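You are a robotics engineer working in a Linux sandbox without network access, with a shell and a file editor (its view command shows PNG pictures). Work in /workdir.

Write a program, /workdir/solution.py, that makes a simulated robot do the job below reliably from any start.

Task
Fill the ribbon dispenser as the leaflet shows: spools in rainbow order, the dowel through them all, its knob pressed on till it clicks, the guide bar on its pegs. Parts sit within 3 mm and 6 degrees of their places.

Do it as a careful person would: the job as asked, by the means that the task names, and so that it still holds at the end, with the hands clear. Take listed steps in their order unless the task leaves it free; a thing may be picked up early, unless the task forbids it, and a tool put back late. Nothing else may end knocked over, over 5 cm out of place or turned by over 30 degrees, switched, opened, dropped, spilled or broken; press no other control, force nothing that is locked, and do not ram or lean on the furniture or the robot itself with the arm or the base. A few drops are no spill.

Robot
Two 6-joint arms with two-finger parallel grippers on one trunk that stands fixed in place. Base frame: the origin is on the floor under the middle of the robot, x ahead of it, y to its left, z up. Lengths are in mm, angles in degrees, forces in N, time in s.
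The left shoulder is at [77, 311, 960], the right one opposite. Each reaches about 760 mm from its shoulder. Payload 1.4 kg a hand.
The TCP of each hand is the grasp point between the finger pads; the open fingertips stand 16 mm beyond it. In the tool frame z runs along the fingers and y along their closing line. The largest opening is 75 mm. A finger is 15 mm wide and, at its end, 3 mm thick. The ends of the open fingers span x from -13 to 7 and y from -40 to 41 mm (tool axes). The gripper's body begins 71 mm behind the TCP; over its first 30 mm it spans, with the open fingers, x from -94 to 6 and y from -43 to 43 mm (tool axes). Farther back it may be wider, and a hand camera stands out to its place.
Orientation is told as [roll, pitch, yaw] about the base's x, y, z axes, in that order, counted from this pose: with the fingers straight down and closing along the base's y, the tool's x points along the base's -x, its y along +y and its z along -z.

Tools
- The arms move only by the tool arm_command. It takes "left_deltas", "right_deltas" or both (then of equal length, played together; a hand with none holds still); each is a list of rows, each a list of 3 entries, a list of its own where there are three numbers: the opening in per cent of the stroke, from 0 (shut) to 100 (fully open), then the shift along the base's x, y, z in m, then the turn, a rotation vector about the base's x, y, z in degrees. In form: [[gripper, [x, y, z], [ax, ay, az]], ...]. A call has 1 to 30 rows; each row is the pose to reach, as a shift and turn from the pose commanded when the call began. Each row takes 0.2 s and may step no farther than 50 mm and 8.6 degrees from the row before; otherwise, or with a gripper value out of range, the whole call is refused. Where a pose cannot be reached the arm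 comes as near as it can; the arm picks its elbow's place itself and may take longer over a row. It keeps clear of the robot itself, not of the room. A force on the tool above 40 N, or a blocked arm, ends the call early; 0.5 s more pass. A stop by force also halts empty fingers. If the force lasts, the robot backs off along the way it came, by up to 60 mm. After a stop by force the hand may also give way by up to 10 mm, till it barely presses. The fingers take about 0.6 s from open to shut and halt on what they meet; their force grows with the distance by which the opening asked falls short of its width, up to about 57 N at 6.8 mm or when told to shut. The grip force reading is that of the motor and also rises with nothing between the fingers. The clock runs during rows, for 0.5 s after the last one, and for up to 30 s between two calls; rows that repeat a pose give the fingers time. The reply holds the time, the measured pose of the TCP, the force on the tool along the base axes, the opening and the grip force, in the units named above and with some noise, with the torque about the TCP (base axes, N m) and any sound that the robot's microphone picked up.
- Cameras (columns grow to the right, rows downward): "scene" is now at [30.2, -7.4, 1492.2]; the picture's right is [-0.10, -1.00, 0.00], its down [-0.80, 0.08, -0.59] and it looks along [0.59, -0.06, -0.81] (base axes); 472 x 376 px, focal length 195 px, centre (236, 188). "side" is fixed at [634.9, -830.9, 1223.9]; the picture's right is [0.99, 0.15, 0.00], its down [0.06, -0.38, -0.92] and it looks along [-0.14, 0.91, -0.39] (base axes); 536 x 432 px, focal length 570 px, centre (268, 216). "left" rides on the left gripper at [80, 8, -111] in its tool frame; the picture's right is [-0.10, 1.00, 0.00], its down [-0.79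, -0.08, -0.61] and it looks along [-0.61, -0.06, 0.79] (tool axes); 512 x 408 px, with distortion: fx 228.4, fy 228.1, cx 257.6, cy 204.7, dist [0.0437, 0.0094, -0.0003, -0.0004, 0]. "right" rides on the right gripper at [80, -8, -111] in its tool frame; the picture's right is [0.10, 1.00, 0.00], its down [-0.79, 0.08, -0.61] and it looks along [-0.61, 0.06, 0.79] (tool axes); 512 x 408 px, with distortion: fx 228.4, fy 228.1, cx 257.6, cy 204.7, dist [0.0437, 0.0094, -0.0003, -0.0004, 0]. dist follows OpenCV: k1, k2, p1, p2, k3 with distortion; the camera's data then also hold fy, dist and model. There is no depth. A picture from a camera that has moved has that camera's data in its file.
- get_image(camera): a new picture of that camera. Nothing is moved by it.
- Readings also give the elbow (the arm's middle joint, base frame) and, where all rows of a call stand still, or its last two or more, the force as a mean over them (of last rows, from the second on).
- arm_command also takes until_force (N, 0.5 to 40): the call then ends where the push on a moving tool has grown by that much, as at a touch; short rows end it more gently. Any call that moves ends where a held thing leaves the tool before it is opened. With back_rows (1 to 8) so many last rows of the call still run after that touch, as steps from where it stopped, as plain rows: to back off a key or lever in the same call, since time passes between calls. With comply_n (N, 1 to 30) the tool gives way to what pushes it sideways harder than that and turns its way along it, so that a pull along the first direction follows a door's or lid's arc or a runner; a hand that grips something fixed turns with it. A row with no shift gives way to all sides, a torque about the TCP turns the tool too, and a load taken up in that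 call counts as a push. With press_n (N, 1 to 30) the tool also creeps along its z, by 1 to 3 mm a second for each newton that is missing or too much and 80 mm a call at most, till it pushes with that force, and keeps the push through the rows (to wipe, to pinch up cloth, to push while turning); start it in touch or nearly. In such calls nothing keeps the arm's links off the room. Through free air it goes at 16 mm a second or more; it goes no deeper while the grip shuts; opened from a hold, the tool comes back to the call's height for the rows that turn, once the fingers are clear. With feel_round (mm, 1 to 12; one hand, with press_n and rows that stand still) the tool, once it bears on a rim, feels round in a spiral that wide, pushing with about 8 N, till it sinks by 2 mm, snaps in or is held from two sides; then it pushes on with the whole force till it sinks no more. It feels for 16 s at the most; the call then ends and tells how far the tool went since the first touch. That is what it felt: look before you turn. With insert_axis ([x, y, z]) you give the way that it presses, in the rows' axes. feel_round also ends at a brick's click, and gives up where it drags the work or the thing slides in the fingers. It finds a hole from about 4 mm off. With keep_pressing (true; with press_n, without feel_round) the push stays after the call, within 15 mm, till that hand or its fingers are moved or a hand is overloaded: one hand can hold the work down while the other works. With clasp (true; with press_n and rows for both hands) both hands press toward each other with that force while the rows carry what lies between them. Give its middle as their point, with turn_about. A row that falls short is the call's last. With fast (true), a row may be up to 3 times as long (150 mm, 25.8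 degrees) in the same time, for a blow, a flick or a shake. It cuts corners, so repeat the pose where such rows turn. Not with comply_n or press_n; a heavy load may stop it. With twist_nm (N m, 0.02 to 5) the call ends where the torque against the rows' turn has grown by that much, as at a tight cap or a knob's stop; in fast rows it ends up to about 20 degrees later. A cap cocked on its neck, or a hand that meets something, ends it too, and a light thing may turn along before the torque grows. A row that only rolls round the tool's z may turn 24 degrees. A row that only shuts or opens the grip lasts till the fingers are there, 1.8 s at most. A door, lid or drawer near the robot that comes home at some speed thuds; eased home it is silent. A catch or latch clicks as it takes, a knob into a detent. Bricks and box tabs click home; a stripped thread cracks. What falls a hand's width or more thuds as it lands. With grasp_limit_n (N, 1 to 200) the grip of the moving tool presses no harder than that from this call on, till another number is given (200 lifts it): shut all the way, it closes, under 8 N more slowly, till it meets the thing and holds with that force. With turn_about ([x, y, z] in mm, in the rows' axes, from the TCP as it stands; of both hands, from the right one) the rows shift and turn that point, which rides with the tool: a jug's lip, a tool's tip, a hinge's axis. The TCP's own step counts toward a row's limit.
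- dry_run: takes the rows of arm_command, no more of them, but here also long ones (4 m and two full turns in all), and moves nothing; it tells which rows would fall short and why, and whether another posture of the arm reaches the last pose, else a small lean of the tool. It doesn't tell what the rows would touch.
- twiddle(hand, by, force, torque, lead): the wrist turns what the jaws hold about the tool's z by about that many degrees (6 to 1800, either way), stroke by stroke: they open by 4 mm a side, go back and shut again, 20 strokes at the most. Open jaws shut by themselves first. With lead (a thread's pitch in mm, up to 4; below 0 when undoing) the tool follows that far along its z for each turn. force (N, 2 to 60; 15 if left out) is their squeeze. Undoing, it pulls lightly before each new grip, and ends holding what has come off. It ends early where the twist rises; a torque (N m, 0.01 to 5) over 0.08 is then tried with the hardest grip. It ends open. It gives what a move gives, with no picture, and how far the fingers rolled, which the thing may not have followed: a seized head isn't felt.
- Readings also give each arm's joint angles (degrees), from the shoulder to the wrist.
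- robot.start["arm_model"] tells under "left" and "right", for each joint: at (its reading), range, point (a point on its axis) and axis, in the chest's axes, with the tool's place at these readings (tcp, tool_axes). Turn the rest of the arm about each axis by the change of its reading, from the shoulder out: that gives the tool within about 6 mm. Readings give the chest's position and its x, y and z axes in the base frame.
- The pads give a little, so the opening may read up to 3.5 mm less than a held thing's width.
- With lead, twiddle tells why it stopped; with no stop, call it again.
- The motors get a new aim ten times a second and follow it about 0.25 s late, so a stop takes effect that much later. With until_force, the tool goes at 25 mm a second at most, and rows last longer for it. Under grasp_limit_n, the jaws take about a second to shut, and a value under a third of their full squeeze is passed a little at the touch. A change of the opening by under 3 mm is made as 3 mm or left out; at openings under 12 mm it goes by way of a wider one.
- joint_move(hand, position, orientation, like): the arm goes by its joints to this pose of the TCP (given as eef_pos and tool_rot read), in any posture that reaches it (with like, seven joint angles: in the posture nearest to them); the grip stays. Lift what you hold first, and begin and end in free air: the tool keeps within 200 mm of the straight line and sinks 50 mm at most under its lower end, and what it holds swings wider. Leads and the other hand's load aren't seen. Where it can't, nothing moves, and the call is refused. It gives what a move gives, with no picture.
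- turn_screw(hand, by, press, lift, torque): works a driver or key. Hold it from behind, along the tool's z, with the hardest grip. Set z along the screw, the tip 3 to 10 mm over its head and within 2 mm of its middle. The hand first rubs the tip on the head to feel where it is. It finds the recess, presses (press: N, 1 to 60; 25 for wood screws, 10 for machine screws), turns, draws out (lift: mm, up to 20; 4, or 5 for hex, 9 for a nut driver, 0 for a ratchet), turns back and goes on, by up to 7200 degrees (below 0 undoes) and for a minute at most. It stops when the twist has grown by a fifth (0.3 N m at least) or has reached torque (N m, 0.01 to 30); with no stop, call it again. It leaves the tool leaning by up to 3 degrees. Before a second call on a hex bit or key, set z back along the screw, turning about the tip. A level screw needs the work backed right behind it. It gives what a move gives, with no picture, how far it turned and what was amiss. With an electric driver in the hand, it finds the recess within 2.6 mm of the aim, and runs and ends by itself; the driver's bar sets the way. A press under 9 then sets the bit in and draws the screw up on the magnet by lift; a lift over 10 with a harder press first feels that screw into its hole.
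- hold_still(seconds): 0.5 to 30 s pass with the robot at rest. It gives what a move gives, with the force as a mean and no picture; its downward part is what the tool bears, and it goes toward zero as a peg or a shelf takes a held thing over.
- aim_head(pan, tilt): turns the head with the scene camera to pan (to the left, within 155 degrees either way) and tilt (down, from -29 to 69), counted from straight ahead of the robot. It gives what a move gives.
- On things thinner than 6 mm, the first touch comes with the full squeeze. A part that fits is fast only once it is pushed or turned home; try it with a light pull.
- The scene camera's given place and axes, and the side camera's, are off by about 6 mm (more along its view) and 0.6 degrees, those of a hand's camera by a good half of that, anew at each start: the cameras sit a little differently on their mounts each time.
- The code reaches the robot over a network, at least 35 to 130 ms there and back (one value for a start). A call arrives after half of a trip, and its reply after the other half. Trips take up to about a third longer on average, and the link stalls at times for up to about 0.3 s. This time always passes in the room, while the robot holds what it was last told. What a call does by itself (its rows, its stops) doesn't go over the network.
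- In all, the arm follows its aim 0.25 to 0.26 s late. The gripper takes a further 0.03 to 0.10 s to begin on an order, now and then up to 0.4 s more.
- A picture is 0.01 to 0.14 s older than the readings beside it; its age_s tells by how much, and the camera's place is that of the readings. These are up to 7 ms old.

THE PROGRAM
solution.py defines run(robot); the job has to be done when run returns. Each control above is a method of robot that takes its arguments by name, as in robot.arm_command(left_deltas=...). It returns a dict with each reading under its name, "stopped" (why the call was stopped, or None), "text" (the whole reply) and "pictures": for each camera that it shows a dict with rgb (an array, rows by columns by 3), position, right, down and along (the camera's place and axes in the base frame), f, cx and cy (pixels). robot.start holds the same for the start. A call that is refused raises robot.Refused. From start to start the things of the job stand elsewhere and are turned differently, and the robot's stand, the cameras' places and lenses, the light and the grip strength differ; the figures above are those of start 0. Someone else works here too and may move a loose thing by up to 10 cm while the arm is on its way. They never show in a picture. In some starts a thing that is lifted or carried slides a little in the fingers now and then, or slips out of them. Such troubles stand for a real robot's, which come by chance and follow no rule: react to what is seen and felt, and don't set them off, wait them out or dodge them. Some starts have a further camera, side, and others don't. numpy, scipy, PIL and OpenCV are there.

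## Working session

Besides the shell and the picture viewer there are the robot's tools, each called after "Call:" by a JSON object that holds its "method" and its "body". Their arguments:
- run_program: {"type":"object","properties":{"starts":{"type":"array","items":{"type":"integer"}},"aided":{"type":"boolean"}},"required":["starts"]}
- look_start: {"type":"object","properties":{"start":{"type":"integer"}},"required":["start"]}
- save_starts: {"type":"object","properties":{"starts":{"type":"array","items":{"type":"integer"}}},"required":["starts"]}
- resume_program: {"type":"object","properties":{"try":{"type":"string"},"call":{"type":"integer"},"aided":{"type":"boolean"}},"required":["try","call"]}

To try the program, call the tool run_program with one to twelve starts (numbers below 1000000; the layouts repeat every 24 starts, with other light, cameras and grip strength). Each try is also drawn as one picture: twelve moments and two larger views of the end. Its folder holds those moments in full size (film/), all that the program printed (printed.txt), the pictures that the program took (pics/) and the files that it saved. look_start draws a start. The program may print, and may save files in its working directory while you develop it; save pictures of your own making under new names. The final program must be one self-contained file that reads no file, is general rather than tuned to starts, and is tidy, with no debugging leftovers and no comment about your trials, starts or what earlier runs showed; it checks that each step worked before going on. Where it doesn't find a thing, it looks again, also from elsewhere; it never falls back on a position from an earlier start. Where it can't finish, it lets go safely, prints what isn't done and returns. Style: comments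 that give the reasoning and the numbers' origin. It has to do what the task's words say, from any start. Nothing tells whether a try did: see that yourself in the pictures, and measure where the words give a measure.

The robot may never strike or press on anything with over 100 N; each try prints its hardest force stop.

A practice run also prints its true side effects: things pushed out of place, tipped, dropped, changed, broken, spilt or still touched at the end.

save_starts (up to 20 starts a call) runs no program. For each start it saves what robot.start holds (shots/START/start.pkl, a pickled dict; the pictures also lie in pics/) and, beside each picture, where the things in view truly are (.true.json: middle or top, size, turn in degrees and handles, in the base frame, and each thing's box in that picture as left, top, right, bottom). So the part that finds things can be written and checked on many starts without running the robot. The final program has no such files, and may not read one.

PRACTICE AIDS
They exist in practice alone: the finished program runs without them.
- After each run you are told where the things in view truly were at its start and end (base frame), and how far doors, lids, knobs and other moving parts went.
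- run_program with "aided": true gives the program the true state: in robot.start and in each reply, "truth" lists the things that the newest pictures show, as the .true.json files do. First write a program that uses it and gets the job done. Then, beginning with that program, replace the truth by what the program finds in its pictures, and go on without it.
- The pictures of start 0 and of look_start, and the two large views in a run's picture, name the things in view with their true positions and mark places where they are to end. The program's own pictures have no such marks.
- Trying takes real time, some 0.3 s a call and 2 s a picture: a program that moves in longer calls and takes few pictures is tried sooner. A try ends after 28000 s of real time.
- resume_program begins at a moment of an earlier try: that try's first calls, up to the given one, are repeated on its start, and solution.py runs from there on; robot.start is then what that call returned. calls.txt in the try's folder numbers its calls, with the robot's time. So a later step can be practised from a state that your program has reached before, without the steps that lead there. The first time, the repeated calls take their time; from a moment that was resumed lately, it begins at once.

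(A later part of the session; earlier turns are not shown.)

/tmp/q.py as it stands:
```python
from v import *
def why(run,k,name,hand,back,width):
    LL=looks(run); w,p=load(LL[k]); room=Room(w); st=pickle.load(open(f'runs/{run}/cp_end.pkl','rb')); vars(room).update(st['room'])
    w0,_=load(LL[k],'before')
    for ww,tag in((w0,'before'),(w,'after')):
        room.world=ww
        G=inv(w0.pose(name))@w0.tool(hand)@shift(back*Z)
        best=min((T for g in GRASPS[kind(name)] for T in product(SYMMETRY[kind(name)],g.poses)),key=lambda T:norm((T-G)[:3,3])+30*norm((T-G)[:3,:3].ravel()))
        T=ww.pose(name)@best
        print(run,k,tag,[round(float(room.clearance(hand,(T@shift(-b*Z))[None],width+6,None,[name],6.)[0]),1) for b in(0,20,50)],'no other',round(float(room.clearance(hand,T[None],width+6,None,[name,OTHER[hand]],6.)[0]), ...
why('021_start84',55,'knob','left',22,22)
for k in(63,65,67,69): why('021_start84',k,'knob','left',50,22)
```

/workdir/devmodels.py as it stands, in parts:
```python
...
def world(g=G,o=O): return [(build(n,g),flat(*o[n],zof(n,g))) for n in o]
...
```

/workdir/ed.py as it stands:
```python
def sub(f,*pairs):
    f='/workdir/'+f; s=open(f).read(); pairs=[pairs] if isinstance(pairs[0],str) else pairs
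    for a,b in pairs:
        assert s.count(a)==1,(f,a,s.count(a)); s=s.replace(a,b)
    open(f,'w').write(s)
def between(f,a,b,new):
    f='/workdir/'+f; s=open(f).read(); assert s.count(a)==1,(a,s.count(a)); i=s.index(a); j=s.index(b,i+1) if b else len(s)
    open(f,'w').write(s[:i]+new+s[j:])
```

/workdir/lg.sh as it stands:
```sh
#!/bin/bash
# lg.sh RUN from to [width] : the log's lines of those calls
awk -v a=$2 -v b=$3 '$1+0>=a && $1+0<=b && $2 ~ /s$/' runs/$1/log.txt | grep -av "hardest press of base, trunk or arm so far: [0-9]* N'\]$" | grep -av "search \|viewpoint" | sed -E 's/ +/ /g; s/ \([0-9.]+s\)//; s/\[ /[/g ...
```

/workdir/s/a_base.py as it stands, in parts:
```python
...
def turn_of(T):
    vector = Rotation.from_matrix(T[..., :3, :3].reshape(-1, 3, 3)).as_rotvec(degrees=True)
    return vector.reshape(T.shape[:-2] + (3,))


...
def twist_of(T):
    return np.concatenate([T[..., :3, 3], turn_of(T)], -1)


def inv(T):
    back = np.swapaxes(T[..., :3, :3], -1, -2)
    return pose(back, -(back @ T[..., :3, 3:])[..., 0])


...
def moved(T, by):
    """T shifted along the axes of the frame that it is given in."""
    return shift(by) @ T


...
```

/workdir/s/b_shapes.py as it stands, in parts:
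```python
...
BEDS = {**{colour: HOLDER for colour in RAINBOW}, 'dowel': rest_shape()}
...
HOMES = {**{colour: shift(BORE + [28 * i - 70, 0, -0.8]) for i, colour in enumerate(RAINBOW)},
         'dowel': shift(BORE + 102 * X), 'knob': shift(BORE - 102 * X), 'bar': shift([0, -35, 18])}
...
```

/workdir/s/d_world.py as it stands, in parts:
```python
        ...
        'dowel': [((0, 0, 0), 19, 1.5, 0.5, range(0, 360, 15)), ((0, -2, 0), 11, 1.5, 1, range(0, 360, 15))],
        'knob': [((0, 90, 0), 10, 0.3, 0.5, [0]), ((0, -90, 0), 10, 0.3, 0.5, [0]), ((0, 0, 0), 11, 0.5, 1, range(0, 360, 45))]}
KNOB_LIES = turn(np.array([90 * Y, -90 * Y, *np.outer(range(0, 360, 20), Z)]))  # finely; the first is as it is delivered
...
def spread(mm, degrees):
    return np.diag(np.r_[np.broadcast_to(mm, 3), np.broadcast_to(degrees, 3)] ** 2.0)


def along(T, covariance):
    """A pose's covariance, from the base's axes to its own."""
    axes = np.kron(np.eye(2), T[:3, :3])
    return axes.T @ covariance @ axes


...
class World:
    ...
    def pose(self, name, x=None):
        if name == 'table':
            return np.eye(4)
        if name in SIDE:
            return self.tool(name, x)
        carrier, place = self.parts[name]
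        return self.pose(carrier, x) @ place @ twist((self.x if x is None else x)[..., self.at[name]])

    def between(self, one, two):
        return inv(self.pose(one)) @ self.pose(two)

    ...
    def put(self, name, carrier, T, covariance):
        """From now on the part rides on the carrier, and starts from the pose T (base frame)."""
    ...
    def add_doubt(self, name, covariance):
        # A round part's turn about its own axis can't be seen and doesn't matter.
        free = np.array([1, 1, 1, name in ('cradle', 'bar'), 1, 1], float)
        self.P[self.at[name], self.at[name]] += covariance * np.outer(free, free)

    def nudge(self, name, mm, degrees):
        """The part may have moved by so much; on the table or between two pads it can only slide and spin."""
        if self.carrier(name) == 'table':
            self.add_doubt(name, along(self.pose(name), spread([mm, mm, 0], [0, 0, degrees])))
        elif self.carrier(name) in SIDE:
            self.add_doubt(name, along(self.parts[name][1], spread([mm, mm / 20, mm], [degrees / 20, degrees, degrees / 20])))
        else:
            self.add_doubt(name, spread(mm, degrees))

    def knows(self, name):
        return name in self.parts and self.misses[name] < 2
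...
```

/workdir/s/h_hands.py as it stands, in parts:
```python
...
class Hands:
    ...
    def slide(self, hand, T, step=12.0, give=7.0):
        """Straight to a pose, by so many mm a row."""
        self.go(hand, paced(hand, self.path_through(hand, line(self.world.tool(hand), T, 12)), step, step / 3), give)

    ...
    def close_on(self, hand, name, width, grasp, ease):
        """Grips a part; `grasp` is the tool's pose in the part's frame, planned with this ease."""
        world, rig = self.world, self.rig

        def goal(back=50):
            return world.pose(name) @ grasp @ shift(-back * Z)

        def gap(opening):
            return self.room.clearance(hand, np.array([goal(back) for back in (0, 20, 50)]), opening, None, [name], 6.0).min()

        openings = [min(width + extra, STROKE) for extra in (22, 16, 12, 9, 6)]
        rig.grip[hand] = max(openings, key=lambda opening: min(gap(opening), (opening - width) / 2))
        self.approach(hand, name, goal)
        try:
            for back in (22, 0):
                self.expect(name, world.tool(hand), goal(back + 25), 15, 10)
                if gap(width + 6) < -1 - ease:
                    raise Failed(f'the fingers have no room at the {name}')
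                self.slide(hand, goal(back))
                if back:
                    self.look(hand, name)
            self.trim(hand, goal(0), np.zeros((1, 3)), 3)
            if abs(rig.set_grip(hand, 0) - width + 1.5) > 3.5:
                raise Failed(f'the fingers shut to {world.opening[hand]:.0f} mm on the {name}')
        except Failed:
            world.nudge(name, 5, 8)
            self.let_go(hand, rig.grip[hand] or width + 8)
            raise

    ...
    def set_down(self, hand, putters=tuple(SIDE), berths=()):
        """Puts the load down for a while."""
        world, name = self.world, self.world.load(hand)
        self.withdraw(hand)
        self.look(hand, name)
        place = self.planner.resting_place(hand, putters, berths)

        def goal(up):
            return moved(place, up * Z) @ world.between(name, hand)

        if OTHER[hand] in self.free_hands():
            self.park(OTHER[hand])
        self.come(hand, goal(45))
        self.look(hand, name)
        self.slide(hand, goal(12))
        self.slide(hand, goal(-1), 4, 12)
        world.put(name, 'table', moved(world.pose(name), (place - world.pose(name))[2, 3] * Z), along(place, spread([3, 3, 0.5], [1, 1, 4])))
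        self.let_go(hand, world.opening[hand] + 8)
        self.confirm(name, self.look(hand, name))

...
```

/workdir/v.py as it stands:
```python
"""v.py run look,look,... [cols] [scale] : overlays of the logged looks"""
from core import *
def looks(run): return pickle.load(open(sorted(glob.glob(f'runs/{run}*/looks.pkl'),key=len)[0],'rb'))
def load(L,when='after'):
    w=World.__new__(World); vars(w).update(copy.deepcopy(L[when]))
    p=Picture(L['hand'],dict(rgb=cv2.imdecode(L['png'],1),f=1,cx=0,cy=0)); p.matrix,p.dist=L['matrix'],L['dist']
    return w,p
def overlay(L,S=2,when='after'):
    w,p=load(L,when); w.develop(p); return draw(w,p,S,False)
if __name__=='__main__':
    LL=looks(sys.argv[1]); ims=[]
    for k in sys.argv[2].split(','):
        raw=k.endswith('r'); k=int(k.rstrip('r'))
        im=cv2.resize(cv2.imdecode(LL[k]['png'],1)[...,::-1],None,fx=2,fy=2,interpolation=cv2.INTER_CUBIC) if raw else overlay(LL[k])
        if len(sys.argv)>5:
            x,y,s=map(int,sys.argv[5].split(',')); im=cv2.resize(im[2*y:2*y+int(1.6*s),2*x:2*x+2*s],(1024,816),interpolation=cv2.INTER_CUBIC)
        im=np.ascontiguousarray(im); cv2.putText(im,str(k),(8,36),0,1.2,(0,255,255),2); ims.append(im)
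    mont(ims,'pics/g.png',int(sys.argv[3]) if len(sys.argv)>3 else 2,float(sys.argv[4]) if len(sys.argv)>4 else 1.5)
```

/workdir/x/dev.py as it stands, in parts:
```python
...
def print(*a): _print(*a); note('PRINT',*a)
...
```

```bash
cd /workdir && export OMP_NUM_THREADS=1; sed -i '/^why(/d; /^for k in/d' /tmp/q.py; cat >> /tmp/q.py <<'E'
why('021_start90',93,'dowel','right',50,22);why('021_start90',94,'dowel','right',22,22);why('021_start90',114,'dowel','right',22,22);why('021_start55',62,'dowel','left',50,22);why('021_start55',63,'dowel','left',22,22);why('021_start64',86,'knob','left',22,22)
E
python3 - < /tmp/q.py; sed -n '/def suppose/,/def become/p' s/d_world.py
```

```text
021_start90 93 before [4.3, 6.0, 6.0] no other 4.3 table 4 cradle 6 purple 16 axis [ 0.72 -0.7  -0.  ]
021_start90 93 after [4.2, 6.0, 6.0] no other 4.2 table 4 cradle 6 purple 17 axis [ 0.72 -0.7  -0.  ]
021_start90 94 before [4.2, 6.0, 6.0] no other 4.2 table 4 cradle 6 purple 17 axis [ 0.72 -0.7  -0.  ]
021_start90 94 after [-1.3, 5.6, 6.0] no other -1.3 table -1 cradle 7 purple 18 axis [ 0.79 -0.61 -0.04]
021_start90 114 before [4.3, 6.0, 6.0] no other 4.3 table 4 cradle 6 purple 17 axis [ 0.86 -0.51 -0.  ]
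021_start90 114 after [-1.7, 5.1, 6.0] no other -1.7 table -2 cradle 6 purple 17 axis [ 0.91 -0.41 -0.04]
021_start55 62 before [-0.8, 6.0, 6.0] no other -0.8 green bed -1 table 15 purple bed 29 axis [ 0.57 -0.81 -0.1 ]
021_start55 62 after [-0.9, 6.0, 6.0] no other -0.9 green bed -1 table 15 purple bed 29 axis [ 0.57 -0.81 -0.1 ]
021_start55 63 before [-0.9, 6.0, 6.0] no other -0.9 green bed -1 table 15 purple bed 30 axis [ 0.57 -0.81 -0.1 ]
021_start55 63 after [-1.3, 6.0, 6.0] no other -1.3 green bed -1 table 15 purple bed 30 axis [ 0.57 -0.82 -0.1 ]
021_start64 86 before [-0.4, 6.0, 6.0] no other -0.4 table -0 yellow bed 9 orange bed 10 axis [ 0.01 -0.   -1.  ]
021_start64 86 after [-1.4, 6.0, 6.0] no other -1.4 table -1 yellow bed 9 orange bed 10 axis [ 0.02 -0.01 -1.  ]
    def suppose(self, name, lie, T):
        """A copy of the world in which the part lies in that way, near T or anywhere else on the table."""
        world = self.fork()
        mm, degrees = LIES[kind(name)][lie][2:4]
        world.put(name, 'table', T, along(T, spread([150, 150, mm], [degrees, degrees, 30])))
        if lie == 0 and name in BEDS and name not in self.beds:
            world.bedded.add(name)
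        return world

    def guesses(self, picture, name, lies):
        """The part laid on each patch of its paint, in each way: misfit, lie, place and its covariance."""
        (paint, least, most), camera = MARKS[name], self.camera(picture.hand)
        own = [name, *([name + ' bed'] if name in self.bedded else [])]
        others = {key: value for key, value in self.scene().items() if key not in own and self.carrier(key) != name}
        for middle, area in zip(*picture.blobs(paint)):
            sight = picture.rays(middle)[0]
            ray = camera[:3, :3] @ sight
            far = (TABLE_Z + 20 - camera[2, 3]) / min(ray[2], -1e-3)
            if not (0 < far < 650 and ray[2] < -0.35 and least < area * (far / picture.matrix[0, 0]) ** 2 * sight[2] ** 3 < most):
                continue
            rays = picture.rays(middle + 3 * np.array([[0, 0], [1, 1], [1, -1], [-1, 1], [-1, -1]])) @ camera[:3, :3].T
            _, seen, owner = cast(camera[:3, 3], rays, others)
            if ((seen == PAINT[paint]) & (owner != 'knob')).sum() > 2 or area < 20:
                continue
            for lie in lies:
                rotation, height, _, _, headings = LIES[kind(name)][lie]
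                where = camera[:3, 3] + ray * (TABLE_Z + max(height, 10) - camera[2, 3]) / ray[2]
                T = turn(rotation, [*where[:2], TABLE_Z + height])
                world = self.suppose(name, lie, T)
                near = {key: value for key, value in others.items() if norm(value[1][:3, 3] - where) < 90 and key != 'knob'}
                group = {key: (shape, inv(T) @ place) for key, (shape, place) in world.scene().items() if key not in others}
                # What the patch tells: the part is about on its ray, and has about the heading tried.
                spin = np.outer(Z, Z) / (0.6 * (headings[-1] - headings[len(headings) - 2]) + 0.1) ** 2
                told = np.block([[(np.eye(3) - np.outer(ray, ray)) / {'cradle': 25, 'bar': 20, 'spool': 9}.get(kind(name), 3) ** 2, 0 * spin], [0 * spin, spin]])
                doubt = np.linalg.inv(np.linalg.inv(along(inv(T), world.expected(picture.hand, name)[1])) + told)
                for heading in headings:
                    T = pose(turn(heading * Z)[:3, :3] @ turn(rotation)[:3, :3], T[:3, 3])
                    scene = {key: (shape, T @ place) for key, (shape, place) in group.items()}
                    place, misfit = self.match_colours(picture, name, inv(camera) @ T, along(T, doubt), {**near, **scene}, (80, 40))
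                    yield misfit + 0.03 * lie, lie, T, place, along(T, doubt)

    def discover(self, picture, name, lies):
        """Looks for a part anywhere on the table."""
        best, score = None, 0.6
        for misfit, lie, T, place, doubt in sorted(self.guesses(picture, name, lies), key=lambda guess: guess[0])[:3]:
            if misfit > 0.6:
                break
            world = self.suppose(name, lie, T)
            for share in (0.5, 0.1):
                scene = world.scene_as_if(picture.hand, name, place)[1]
                place, misfit = self.match_colours(picture, name, place, share * doubt, scene, (150, 100, 80))
            sighting = world.sight(picture, name, place, world.expected(picture.hand, name))
            if misfit < 0.33 and sighting.count >= {'knob': 14, 'spool': 25}.get(kind(name), 50) and sighting.share > 0.6 and sighting.share + 0.4 - misfit > score:
                best, score = (world, sighting), sighting.share + 0.4 - misfit
        if best:
            self.become(best[0])
            self.accept(picture.hand, name, best[1])
            # From afar the dowel's head passes for the knob.
            if name == 'dowel' and self.knows('knob') and norm(self.between('dowel', 'knob')[:3, 3]) < 20:
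                self.lose('knob')
        return bool(best)

    def try_knob(self, picture, lie):
        """A copy of the world in which the knob lies so, and how well that fits. Its hole shows as a spot
        that is half as bright as the face around it."""
        world, T = self.fork(), moved(lie, [*self.pose('knob')[:2, 3], TABLE_Z + 10.5])
        world.put('knob', 'table', T, along(T, spread([5, 5, 0.5], [1, 1, 7])))
        sighting = world.follow(picture, 'knob')
        if sighting.share > 0.3:
            world.accept(picture.hand, 'knob', sighting)
        facing = -unit(sighting.place[:3, 3]) @ sighting.place[:3, 0]
        rings = np.multiply.outer([2.5, 7], turns(X, range(0, 360, 30))[:, :3, 1]) + 10 * np.sign(facing) * X
        spot, face = sample(picture.light, picture.project(apply(sighting.place, rings)))
        dark = np.percentile(spot, 25) < 0.75 * np.median(face)
        return world, sighting.share + 0.4 * (facing if dark else min(-facing, 0))

    def become(self, world):
```

```bash
cd /workdir && n=$(grep -a "PRINT dowel \[" runs/021_start90/log.txt | awk '{print $1}'); ./lg.sh 021_start90 $n 345 110 | grep -a "PRINT\|swing\|set_down\|grip_dowel\|fetch\|squeeze\|knob_out"; ./lg.sh 021_start55 140 215 150 | grep -a "PRINT\|swing\|set_down\|grip_dowel\|fetch\|watch\|seat_for\|close_on"
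```

```text
184 413s PRINT dowel [0.8 0. ] at 413s
184 413s swing
184 413s fetch bar
194 465s set_down left
203 486s grip_dowel [(<<run_path>.Grasps object at 0x7ff067110910>, [(array([[0.99, 0.11, 0. , -72.33],
220 518s fetch knob ['left']
238 563s grip_dowel ['right'] [(<<run_path>.Grasps object at 0x7ff067110910>, [])] 20.0
244 580s PRINT knob: the fingers have no room at the dowel
244 580s swing
244 580s set_down left
255 642s grip_dowel [(<<run_path>.Grasps object at 0x7ff067110910>, [(array([[0.99, -0.11, 0. , 30.14],
272 671s fetch knob ['left']
294 730s grip_dowel ['right'] [(<<run_path>.Grasps object at 0x7ff067110910>, [])] 20.0
300 744s PRINT knob: the fingers have no room at the dowel
301 749s set_down left
311 779s swing
311 779s grip_dowel [(<<run_path>.Grasps object at 0x7ff067110910>, [(array([[1. , -0.04, 0. , 14.95],
330 844s fetch knob ['left']
141 349s seat_for dowel held [-76.4 0. 50.6] axis [-0.87 0. 0.5 ] seat [102. 11. 37.]
146 358s watch dowel out 238.1 org [-0.7 29.9] tip [0.6 29.1] sd [0.89 1.39 0.88] cradle [430.2 359. ] TRUE [230.2 -0.5 29.8]
152 370s watch dowel out 204.4 org [-2.7 -0.3] tip [-3.7 -0.1] sd [0.76 0.6 0.68] cradle [435.1 358.7] TRUE [198. -2.8 -2.2]
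155 370s watch dowel out 203.1 org [-2.9 0.1] tip [-3.8 -0. ] sd [0.66 0.54 0.64] cradle [433.5 359.7] TRUE [197.2 -2.3 -2.2]
158 382s watch dowel out 191.4 org [-2.1 -0.1] tip [-2.1 -0.1] sd [0.76 0.96 0.85] cradle [433.6 360.6] TRUE [185.2 -0.7 -2.2]
161 396s watch dowel out 178.8 org [-1.8 -0.1] tip [-1.8 -0.1] sd [0.9 0.94 0.78] cradle [433.1 360.2] TRUE [174.4 -1. -1.2]
165 408s watch dowel out 120.5 org [-0.9 -0. ] tip [-0.9 -0. ] sd [0.79 1.52 1.44] cradle [431.1 361.1] TRUE [121.1 0.5 -1.2]
168 412s watch dowel out 102.5 org [-0.5 0.3] tip [-0.5 0.3] sd [1.53 0.52 0.98] cradle [434. 354.] TRUE [109.4 0.7 -1.2]
171 420s grip_dowel [(<<run_path>.Grasps object at 0x7fe324260910>, [(array([[1. , 0. , 0. , -58.12],
172 427s close_on left dowel 22 0
180 438s PRINT dowel: the fingers have no room at the dowel
181 442s grip_dowel [(<<run_path>.Grasps object at 0x7fe324260910>, [(array([[1. , 0. , 0. , -61.79],
181 442s close_on left dowel 22 0
193 464s watch dowel out 82.8 org [1.9 -0.5] tip [1.9 -0.5] sd [1.64 0.96 0.71] cradle [429.3 360.4] TRUE [71.7 0.7 -1.2]
196 475s watch dowel out 75.0 org [0.9 -0.7] tip [0.9 -0.7] sd [1.58 0.8 0.58] cradle [430.4 360.5] TRUE [65.3 -0.1 -0.2]
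198 480s watch dowel out 25.7 org [-0. -1.8] tip [-0. -1.8] sd [1.55 0.86 0.8 ] cradle [430.5 360.5] TRUE [15.9 0.1 -1.2]
203 494s grip_dowel [(<<run_path>.Grasps object at 0x7fe324260910>, [(array([[1. , 0. , 0. , -9.96],
203 494s close_on left dowel 22 0
215 526s watch dowel out 5.3 org [-0.3 -0.9] tip [-0.3 -0.9] sd [0.51 0.73 0.54] cradle [433.7 358.3] TRUE [5.1 -0.2 -0.2]
```

```bash
cd /workdir && export OMP_NUM_THREADS=1; cat > /tmp/q.py <<'E'
from v import *
LL=looks('021_start90')
for k in (92,93,94,95,113,114,115):
  for wh in('before','after'):
    w,p=load(LL[k],wh); D=w.between('cradle','dowel'); t=LL[k]['truth']['cradle']
    print(k,wh[0],LL[k]['hand'][0],'dowel',twist_of(inv(HOMES['dowel'])@D).round(1),'sd',np.sqrt(np.diag(w.P)[w.at['dowel']]).round(1),'cradle',w.pose('cradle')[:2,3].round(1),turn_of(w.pose('cradle'))[2].round(1),t['centre'][:2],t['yaw'])
E
python3 - < /tmp/q.py; python3 v.py 021_start90 93,94,113,114 2 1.5; sed -n '/def learn/,/def match_colours/p;/def expected/,/def suppose/p' s/d_world.py
```

```text
92 b r dowel [ 0.5 -0.1 -0.7 -0.   0.1 -0. ] sd [0.2 0.2 0.2 0.  0.1 0.1] cradle [358.3 371.8] -44.3 [367.0, 380.0] -44.0
92 a r dowel [ 0.5 -0.1 -0.7 -0.   0.1 -0. ] sd [0.2 0.2 0.2 0.  0.1 0.1] cradle [358.3 371.7] -44.2 [367.0, 380.0] -44.0
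93 b r dowel [ 0.5 -0.1 -0.7 -0.   0.1 -0. ] sd [0.2 0.2 0.2 0.  0.1 0.1] cradle [358.3 371.7] -44.2 [367.0, 380.0] -44.0
93 a r dowel [ 0.6 -0.1 -0.7 -0.   0.1 -0. ] sd [0.2 0.2 0.2 0.  0.1 0.1] cradle [358.3 371.7] -44.3 [367.0, 380.0] -44.0
94 b r dowel [ 0.6 -0.1 -0.7 -0.   0.1 -0. ] sd [0.2 0.2 0.2 0.  0.1 0.1] cradle [358.3 371.7] -44.3 [367.0, 380.0] -44.0
94 a r dowel [ 0.8  3.7 -2.1 -0.   2.2  6.4] sd [0.6 2.8 1.1 0.  1.5 3. ] cradle [358.4 371.9] -44.2 [367.0, 380.0] -44.0
95 b l dowel [ 0.8  3.7 -2.1 -0.   2.2  6.4] sd [5.  5.7 5.1 0.  8.1 8.5] cradle [358.4 371.9] -44.2 [367.0, 380.0] -44.0
95 a l dowel [ 0.9  3.7 -2.1 -0.   2.2  6.5] sd [5.  5.7 5.1 0.  8.1 8.5] cradle [358.4 372.1] -44.3 [367.0, 380.0] -44.0
113 b r dowel [ 0.1 -0.1 -0.5  0.   0.   0.1] sd [0.3 0.2 0.3 0.  0.2 0.1] cradle [332.9 334.8] -30.4 [341.0, 343.0] -30.0
113 a r dowel [ 0.4 -0.1 -0.8 -0.   0.   0.1] sd [0.2 0.2 0.2 0.  0.2 0.2] cradle [332.9 334.7] -30.4 [341.0, 343.0] -30.0
114 b r dowel [ 0.4 -0.1 -0.8 -0.   0.   0.1] sd [0.2 0.2 0.2 0.  0.2 0.2] cradle [332.9 334.7] -30.4 [341.0, 343.0] -30.0
114 a r dowel [ 0.3  3.3 -2.1 -0.   2.4  6.4] sd [0.7 2.8 1.  0.  1.7 3.5] cradle [332.9 334.8] -30.4 [341.0, 343.0] -30.0
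115 b l dowel [ 0.3  3.3 -2.1 -0.   2.4  6.4] sd [5.  5.7 5.1 0.  8.2 8.7] cradle [332.9 334.8] -30.4 [341.0, 343.0] -30.0
115 a l dowel [ 0.3  3.3 -2.1 -0.   2.4  6.4] sd [5.  5.7 5.1 0.  8.2 8.7] cradle [332.9 334.8] -30.4 [341.0, 343.0] -30.0
    def learn(self, hand, name, sighting):
        """The iterated Kalman update. Returns the new state and covariance, and the surprise (chi square)."""
        before, place = self.x, sighting.place
        # However many edges agree, the model and the lens are only good to this much.
        far, size = norm(place[:3, 3]), np.ptp(SHAPES[name].corners, axis=0).max() if name in SHAPES else 75
        floor, ray = spread(0.1 + 0.0005 * far, (5 + 0.03 * far) / size), np.r_[unit(inv(place)[:3, 3]), 0, 0, 0]
        capped = np.linalg.inv(np.eye(6) + sighting.information @ (floor + np.outer(ray, ray) * (0.2 * far / size) ** 2))
        information, pull = capped @ sighting.information, capped @ sighting.pull
        for _ in range(4):
            now, J = self.in_camera(hand, name)
            off = twist_of(inv(place) @ now) + J @ (before - self.x)
            gain = np.linalg.inv(np.eye(6) + information @ J @ self.P @ J.T)
            force = pull + information @ off
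            change = self.P @ J.T @ gain @ force
            settled, self.x = np.abs(before - change - self.x).max() < 0.05, before - change
            if settled:
                break
        surprise = force @ np.linalg.solve(information + 1e-3 * np.eye(6), gain @ force)
        covariance = self.P - self.P @ J.T @ gain @ information @ J @ self.P
        after, self.x = self.x, before
        return after, (covariance + covariance.T) / 2, surprise

    def fit(self, picture, place, prior, points, targets, normals, width, biases):
        """Moves a pose, within its prior (mean, covariance), till its edge points lie on their targets.
        Each column of `biases` is an error that the edges may share, in pixels."""
        mean, stiffness = prior[0], np.linalg.inv(prior[1] + 1e-6 * np.eye(6))
        for last in (False, False, False, True):
            offs = [((picture.project(apply(place, points + d)) - targets) * normals).sum(1) for d in (0, *0.01 * np.eye(3))]
            slope = (np.transpose(offs[1:]) - offs[0][:, None]) / 0.01
            rows = np.c_[slope, np.radians(np.cross(points, slope))]
            weight = 1 / (1 + (offs[0] / width) ** 2) / 0.4 ** 2  # an edge is found to 0.4 pixels
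            shared = biases.T * weight
            weighted = rows.T * weight - (shared @ rows).T @ np.linalg.solve(shared @ biases + np.eye(len(shared)), shared)
            information, pull = weighted @ rows, weighted @ offs[0]
            if last:
                return place, information, pull, offs[0]
            place = place @ twist(-np.linalg.solve(information + stiffness, pull + stiffness @ twist_of(inv(mean) @ place)))

    def scene_as_if(self, hand, name, place):
        """The camera's pose and the scene, with the state bent as little as puts the part at that place."""
        before = self.x
        self.x = self.learn(hand, name, Sighting(place, 1e4 * np.eye(6), np.zeros(6), 0, 0))[0]
        camera, scene = self.camera(hand), self.scene()
        self.x = before
        scene[name] = (SHAPES[name], camera @ place)
        return camera, scene

    def probes(self, picture, name, camera, scene):
        """The part's edge points that the picture should show between two different paints: the points,
        their directions, the two paints, and for a silhouette the side on which the part ends."""
        place = inv(camera) @ scene[name][1]
        points, directions = SHAPES[name].outline(inv(place)[:3, 3])
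        uv, normal = picture.across(apply(place, points), directions @ place[:3, :3].T)
        # Edges on the table are left out: the shadow there makes a part look larger.
        keep = np.flatnonzero(picture.sees(apply(place, points)) & (apply(scene[name][1], points)[:, 2] > TABLE_Z + 2))
        keep = keep[np.unique(np.c_[uv[keep] // 2, np.abs(normal[keep, 0]) > 0.7], axis=0, return_index=True)[1]]
        points, directions, uv, normal = points[keep], directions[keep], uv[keep], normal[keep]
        if not len(keep):
            return points, directions, keep, keep, keep
        rays = picture.rays(np.vstack([uv + pixels * normal for pixels in (-1.6, -0.4, 0.4, 1.6)])) @ camera[:3, :3].T
        depth, paint, owner = (values.reshape(4, -1) for values in cast(camera[:3, 3], rays, scene))
        steps = norm(np.diff(CHROMA[paint], axis=0))
        keep = (steps[[0, 2]].max(0) < 0.35 * steps[1]) & (paint != PAINT['black']).all(0)
        keep &= (depth[1:3].min(0) > norm(apply(place, points)) - 4) & (owner[1:3] == name).any(0)
        outward = np.where((owner[1] != owner[2]), np.where(owner[1] == name, 1, -1), np.trunc(np.clip((depth[2] - depth[1]) / 4, -1, 1)))
        return points[keep], directions[keep], paint[1, keep], paint[2, keep], outward[keep]

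    def sight(self, picture, name, place, prior):
        """Fits the part's edges, starting from a place that is right to a few pixels."""
        for reach in (4, 2):
            points, directions, before, after, outward = self.probes(picture, name, *self.scene_as_if(picture.hand, name, place))
            if len(points) < 10:
                return Sighting(place, np.zeros((6, 6)), np.zeros(6), 0, len(points))
            # A strong colour bleeds into a weak one and a bright part into its ground, by some 0.2 pixels;
            # and the part may be 0.1 mm stouter or slimmer than its model.
            biases = np.c_[0.2 * np.sign(norm(CHROMA[before]) - norm(CHROMA[after])), 0.15 * outward,
                           0.1 * outward * picture.matrix[0, 0] / apply(place, points)[:, 2]]
            for reach in (reach, reach - 0.5):
                uv, normal = picture.across(apply(place, points), directions @ place[:3, :3].T)
                offset, found = picture.paint_edges(uv, normal, before, after, reach)
                place, information, pull, offs = self.fit(picture, place, prior, points[found], (uv + offset[:, None] * normal)[found],
                                                          normal[found], reach / 3, biases[found])
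        return Sighting(place, information, pull, (np.abs(offs) < 0.9).sum() / len(points), len(points))

    def match_colours(self, picture, name, place, covariance, scene, rounds=(400, 150, 150, 100)):
    def expected(self, hand, name):
        """The part's place in the camera's frame and its covariance, with room for a nudge."""
        place, J = self.in_camera(hand, name)
        return place, J @ self.P @ J.T + spread(0.5, 60 / np.ptp(SHAPES[name].corners, axis=0).max())

    def accept(self, hand, name, sighting):
        x, P, surprise = self.learn(hand, name, sighting)
        if surprise > 25:
            self.nudge(name, 3, 3)
            x, P, surprise = self.learn(hand, name, sighting)
        self.x, self.P = x, P

    def follow(self, picture, name):
        """Looks for a part about where it should be."""
        place, covariance = prior = self.expected(picture.hand, name)
        corners = SHAPES[name].corners
        if picture.sees(apply(place, corners)).sum() < 3 or norm(place[:3, 3]) > 750:
            return Sighting(place, None, None, 0, 0)
        draws = twist(self.random.multivariate_normal(np.zeros(6), covariance, 20))
        if np.median(norm(picture.project(apply(place @ draws, corners)) - picture.project(apply(place, corners)))) > 2.5:
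            place = self.match_colours(picture, name, place, covariance, self.scene())[0]
        return self.sight(picture, name, place, prior)

    def fork(self):
        world = copy.copy(self)
        for field in ('x', 'P', 'q', 'opening', 'parts', 'beds', 'bedded', 'misses'):
            setattr(world, field, getattr(self, field).copy())
        return world

    def follow_further(self, picture, name, poor, by=0):
        """The part fits poorly where it should be. Has it been pushed, has it slid in the fingers, or is it
        so far further along its length?"""
        world, (carrier, place) = self.fork(), self.parts[name]
        world.parts[name] = carrier, place @ shift(by * X)
        world.nudge(name, *((3, 2) if by else (6, 8)))
        sighting = world.follow(picture, name)
        if sighting.count < fewest(name) or sighting.share <= max(poor.share + 0.12, 0.5):
            return poor
        self.P, self.parts = world.P, world.parts
        return sighting

    def suppose(self, name, lie, T):
```

View /workdir/pics/g.png

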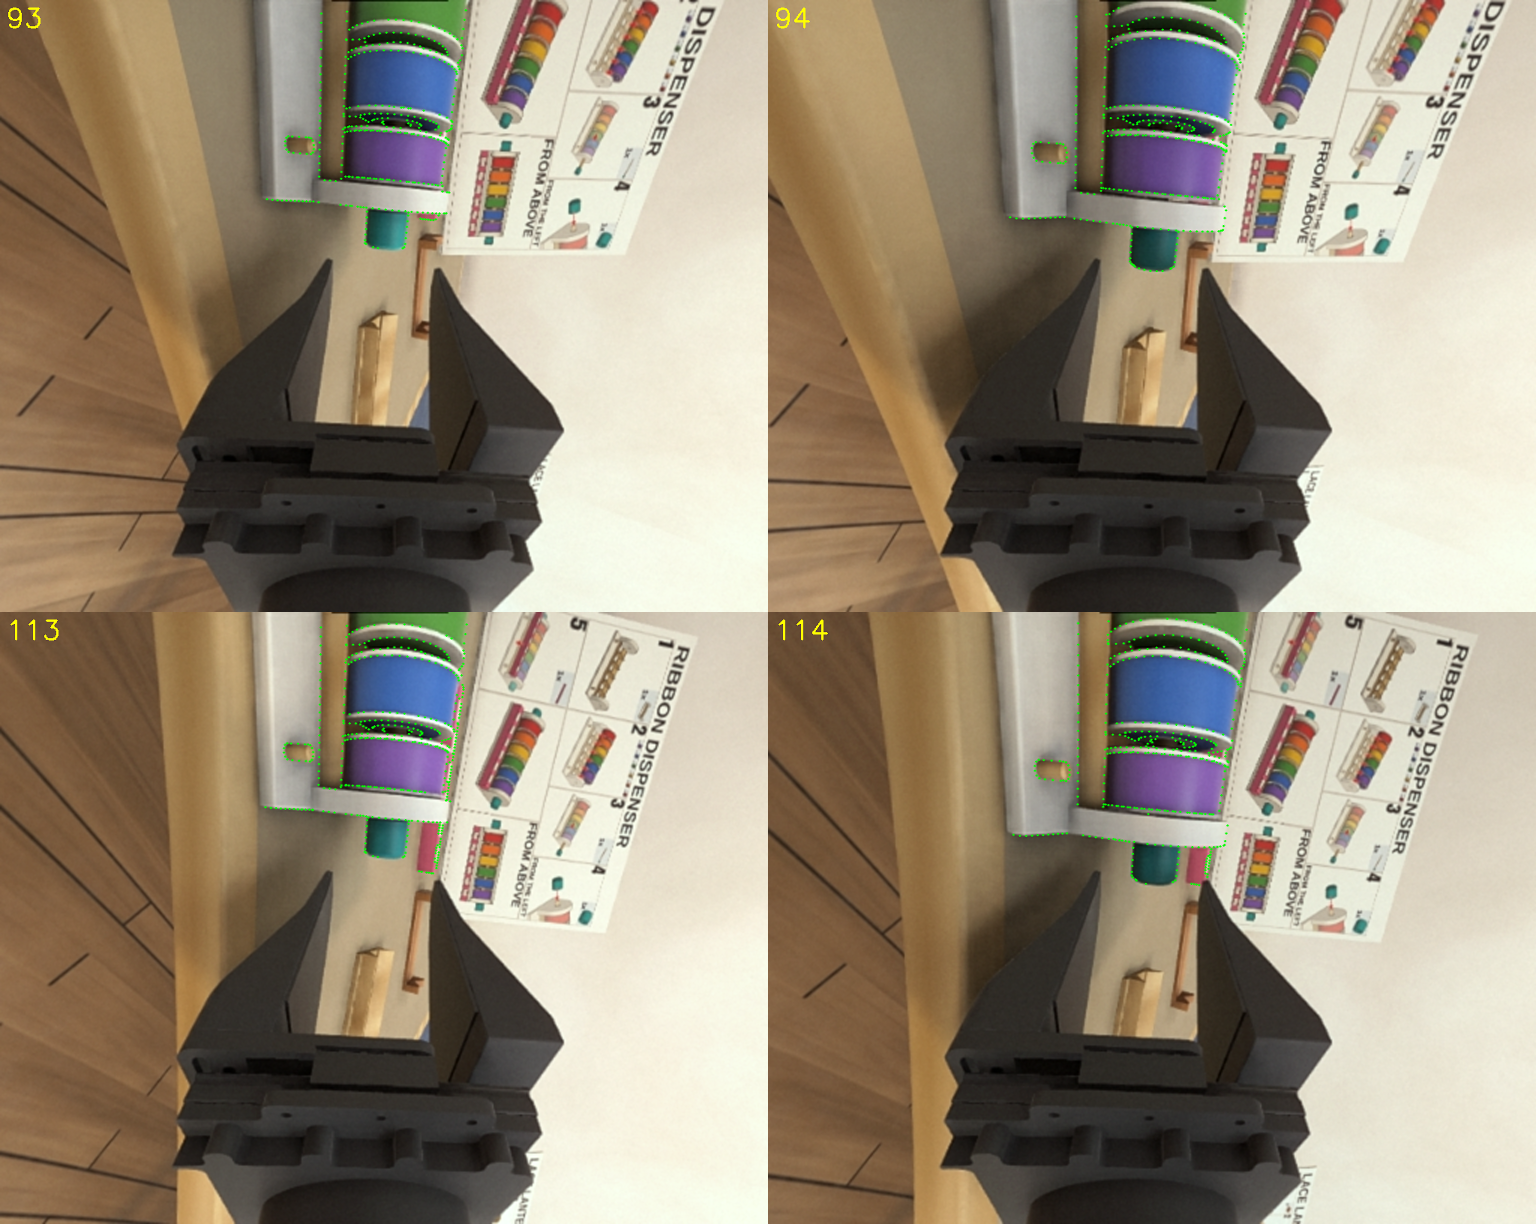

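```bash
cd /workdir && export OMP_NUM_THREADS=1; cat > /tmp/e.py <<'E'
from ed import *
sub('s/d_world.py',
("""        \"\"\"The part may have moved by so much; on the table or between two pads it can only slide and spin.\"\"\"""",
 """        \"\"\"The part may have moved by so much. On the table or between two pads it can only slide and spin,
        and a dowel that lies in both end plates can only slide.\"\"\""""),
("""        else:
            self.add_doubt(name, spread(mm, degrees))
""","""        elif name == 'dowel' and (self.between('cradle', name) - HOMES[name])[0, 3] < 9:
            self.add_doubt(name, spread([mm, 0, 0], 0))
        else:
            self.add_doubt(name, spread(mm, degrees))
"""),
("'knob': [((0, 90, 0), 10, 0.3, 0.5, [0]), ((0, -90, 0), 10, 0.3, 0.5, [0]), ((0, 0, 0), 11, 0.5, 1, range(0, 360, 45))]}",
 "'knob': [((0, 90, 0), 10, 0.3, 0.2, [0]), ((0, -90, 0), 10, 0.3, 0.2, [0]), ((0, 0, 0), 11, 0.5, 0.2, range(0, 360, 45))]}"),
("along(T, spread([5, 5, 0.5], [1, 1, 7]))","along(T, spread([5, 5, 0.5], [0.2, 0.2, 7]))"))
sub('s/h_hands.py',
("if gap(width + 6) < -1 - ease:","if gap(width + 6) < -3 - ease:"),
("""        world.put(name, 'table', moved(world.pose(name), (place - world.pose(name))[2, 3] * Z), along(place, spread([3, 3, 0.5], [1, 1, 4])))
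""","""        aside, tilt = (world.pose(name) - place)[:3, 3] * [1, 1, 0], 1 if name in BEDS else 0.2
        world.put(name, 'table', moved(place, aside), along(place, spread([3, 3, 0.5], [tilt, tilt, 4])))
"""))
E
python3 - < /tmp/e.py
for r in 75:green 80:yellow 85:green 85:knob; do s=${r%:*}; c=${r#*:}; echo "== $r"; grep -a -B4 -A7 "PRINT $c: the" runs/021_start$s/log.txt | grep -av "viewpoint\|park" | sed -E 's/ +/ /g' | cut -c1-150; done
```

```text
== 75:green
 89 218s slide l err [-0.8 1.3 -0.5] 0.5° F [-1.3 -0.5 -0.2]
 89 218s let_go left 59.5
 90 219s set_grip l 59.5 -> 59.3
 92 222s look#32 l ('green',) cra 0.82/142, pur 0.73/15 MISS green (7.6s)
 92 222s PRINT green: the green was not seen where it was expected
 92 222s search ['cradle']
 92 222s inspect green
 94 227s look#33 l ('green',) cra 0.86/205, yel 0.91/22, gre 0.84/88, pur 0.76/76, bar 0.97/162, dow 0.79/58 !23 (4.4s)
 94 227s search ['green']
 94 227s search ['cradle']
== 80:yellow
 60 147s slide l err [ 0.6 -0.2 1.2] 0.2° F [ 0. -0.8 0. ]
 60 147s let_go left 59.9
 61 148s set_grip l 59.9 -> 59.9
 63 150s look#22 l ('yellow',) cra 0.75/183, red 0.74/23, gre 0.64/61, pur 0.76/17, bar 0.50/133 !25 MISS yellow (12.2s)
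 63 150s PRINT yellow: the yellow was not seen where it was expected
 63 150s search ['cradle']
 63 150s inspect yellow
 65 156s look#23 l ('yellow',) cra 0.83/303, red 1.00/33 !23, ora 0.95/76, yel 0.71/102, gre 0.80/74, pur 0.78/68, bar 0.95/115, dow 0.86/115 (4.1s)
 65 156s search ['yellow']
 65 156s search ['cradle']
== 85:green
 98 256s slide r err [-1.1 0. -0.2] 0.5° F [-0.5 0.6 0.5]
 98 256s let_go right 59.4
 99 257s set_grip r 59.4 -> 59.2
101 259s look#32 r ('green',) cra 0.63/101, blu 0.72/60, bar 0.69/106 MISS green (7.6s)
101 259s PRINT green: the green was not seen where it was expected
101 259s search ['cradle']
101 259s inspect green
103 266s look#33 r ('green',) cra 0.96/320, red 0.78/36, ora 0.85/55, yel 0.82/72, gre 0.86/76, bar 0.98/193, kno 1.00/13 (1.8s)
103 266s search ['green']
103 266s search ['cradle']
== 85:knob
217 558s close_on left knob 22 0
217 558s approach left knob
220 564s look#71 l ('knob',) MISS knob m:cradle1 (2.3s)
220 564s PRINT knob: the knob was not seen where it was expected
220 564s inspect cradle
222 569s look#72 l ('cradle',) cra 0.75/24, ora 0.86/35, yel 0.97/72, gre 0.88/48, blu 0.71/62, pur 0.84/43, dow 0.71/14 m:knob1 (2.7s)
222 569s search ['cradle']
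222 569s inspect knob
```

```bash
cd /workdir && grep -a "look#\|PRINT" runs/021_start92/log.txt | head -24 | sed -E 's/ +/ /g' | cut -c1-170; grep -a -B7 -A5 "PRINT dowel: the left" runs/021_start75/log.txt | sed -E 's/ +/ /g' | cut -c1-200
```

```text
 0 0s look#0 l cra 0.90/132, gre 0.82/90, bar 0.91/161, kno 1.00/16 (16.2s)
 0 0s look#1 r cra 0.88/52, gre 0.82/17 (1.8s)
 2 14s look#2 r cra 0.96/204, gre 0.74/89, bar 1.00/18, red 0.75/96, pur 0.69/104, dow 0.81/102 (14.6s)
 5 25s look#3 l kno 1.00/14 (1.2s)
 7 29s look#4 r cra 0.96/134, red 0.99/96, gre 0.89/61, pur 0.78/55, dow 0.86/117 (10.5s)
 9 35s look#5 l bar 0.74/66, kno 1.00/12, yel 0.65/51 (17.5s)
 11 44s look#6 r cra 0.77/88, red 0.54/35, pur 0.61/49, bar 0.84/50, dow 0.68/47 (6.7s)
 14 53s look#7 l dow 0.81/99 (6.2s)
 16 60s look#8 l cra 0.75/246, bar 0.67/184, kno 1.00/12 (10.5s)
 19 69s look#9 r dow 0.87/47 (3.0s)
 22 76s look#10 l ('orange', 'blue') MISS orange MISS blue (0.8s)
 25 83s look#11 r ('orange', 'blue') cra 0.93/181, red 0.75/16, bar 0.93/87 MISS orange MISS blue (5.6s)
 28 90s look#12 l ('orange', 'blue') cra 0.81/95 !27, yel 0.85/27, bar 0.94/71 !17, kno 1.00/14, ora 0.91/43 MISS blue (9.2s)
 30 98s look#13 l ('blue',) MISS blue (0.5s)
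 32 104s look#14 l ('blue',) cra 0.82/17, red 0.84/134 !21, gre 0.93/15, pur 0.87/104, dow 0.78/120 MISS blue (3.6s)
 34 108s look#15 r ('blue',) cra 0.94/134, bar 0.97/30, dow 0.87/15 MISS blue (2.6s)
 37 116s look#16 r ('blue',) MISS blue (0.7s)
 40 124s look#17 l ('blue',) MISS blue (0.2s)
 40 124s PRINT the parts: not found: blue
 43 131s look#18 l cra 0.85/256, red 0.88/68, ora 0.85/80, yel 0.97/30, gre 0.91/99, pur 0.79/62, bar 1.00/147, blu 1.00/64 (6.4s)
 46 144s look#19 r ('red',) cra 0.84/215, red 0.93/120, gre 0.67/122, pur 0.71/166 (2.6s)
 48 147s look#20 r ('red',) cra 0.90/90, red 0.88/122, gre 0.63/170, pur 0.71/188 (2.1s)
 55 164s look#21 r ('cradle',) cra 0.89/192, red 0.97/72, yel 0.81/124, blu 0.85/99, bar 0.99/203 (1.1s)
 57 167s look#22 r ('cradle', 'red') cra 0.76/184, red 0.96/74, yel 0.76/143, bar 1.00/205 (0.7s)
179 421s look#63 r ('dowel',) cra 0.83/94, blu 0.79/33, pur 0.87/67, bar 0.93/40, dow 0.84/62 (1.8s)
180 423s slide r err [ 0.3 -0.5 0.9] 0.4° F [-1. -1.8 0. ]
181 424s set_grip r 0 -> 20.8
182 424s look#64 r ('cradle',) cra 0.84/104, blu 0.52/23, pur 0.87/68, bar 0.96/24, dow 0.78/49 (2.6s)
183 428s slide r err [ 1.1 -4.8 0.5] 0.6° F [-1.2 -1.8 0.5]
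183 428s viewpoint l worth 0.98 moves 136 eye [ -6.92 -214.41 179.77]
184 431s REPLY ['left hand out of reach, approached as far as the arm can: row 4 (row 4: joint 4 at its end (1 is at the shoulder); short by 9.0 mm and 7.0 degrees)']
185 432s PRINT dowel: the left hand was stopped (row 4 (row 4: joint 4 at its end (1 is at the shoulder); short by 9.0 mm and 7.0 degrees))
185 432s park left
186 434s park left
186 434s search ['cradle']
186 434s let_go right 30.8
187 435s set_grip r 30.8 -> 30.7
```

```bash
cd /workdir && export OMP_NUM_THREADS=1; python3 v.py 021_start92 0,3,5,8,12,18 3 1.0; cp pics/g.png pics/g2.png; python3 v.py 021_start85 70,71,73 3 1.0; ./lg.sh 021_start85 222 232 150 | grep -a look
```

```text
222 569s look#72 l ('cradle',) cra 0.75/24, dow 0.71/14 m:knob1
224 574s look#73 l ('knob',) kno 0.72/18
227 583s look#74 l ('knob',) kno 1.00/16
230 593s look#75 l ('knob',) kno 0.92/26
232 596s look#76 l ('knob',) kno 0.86/21
```

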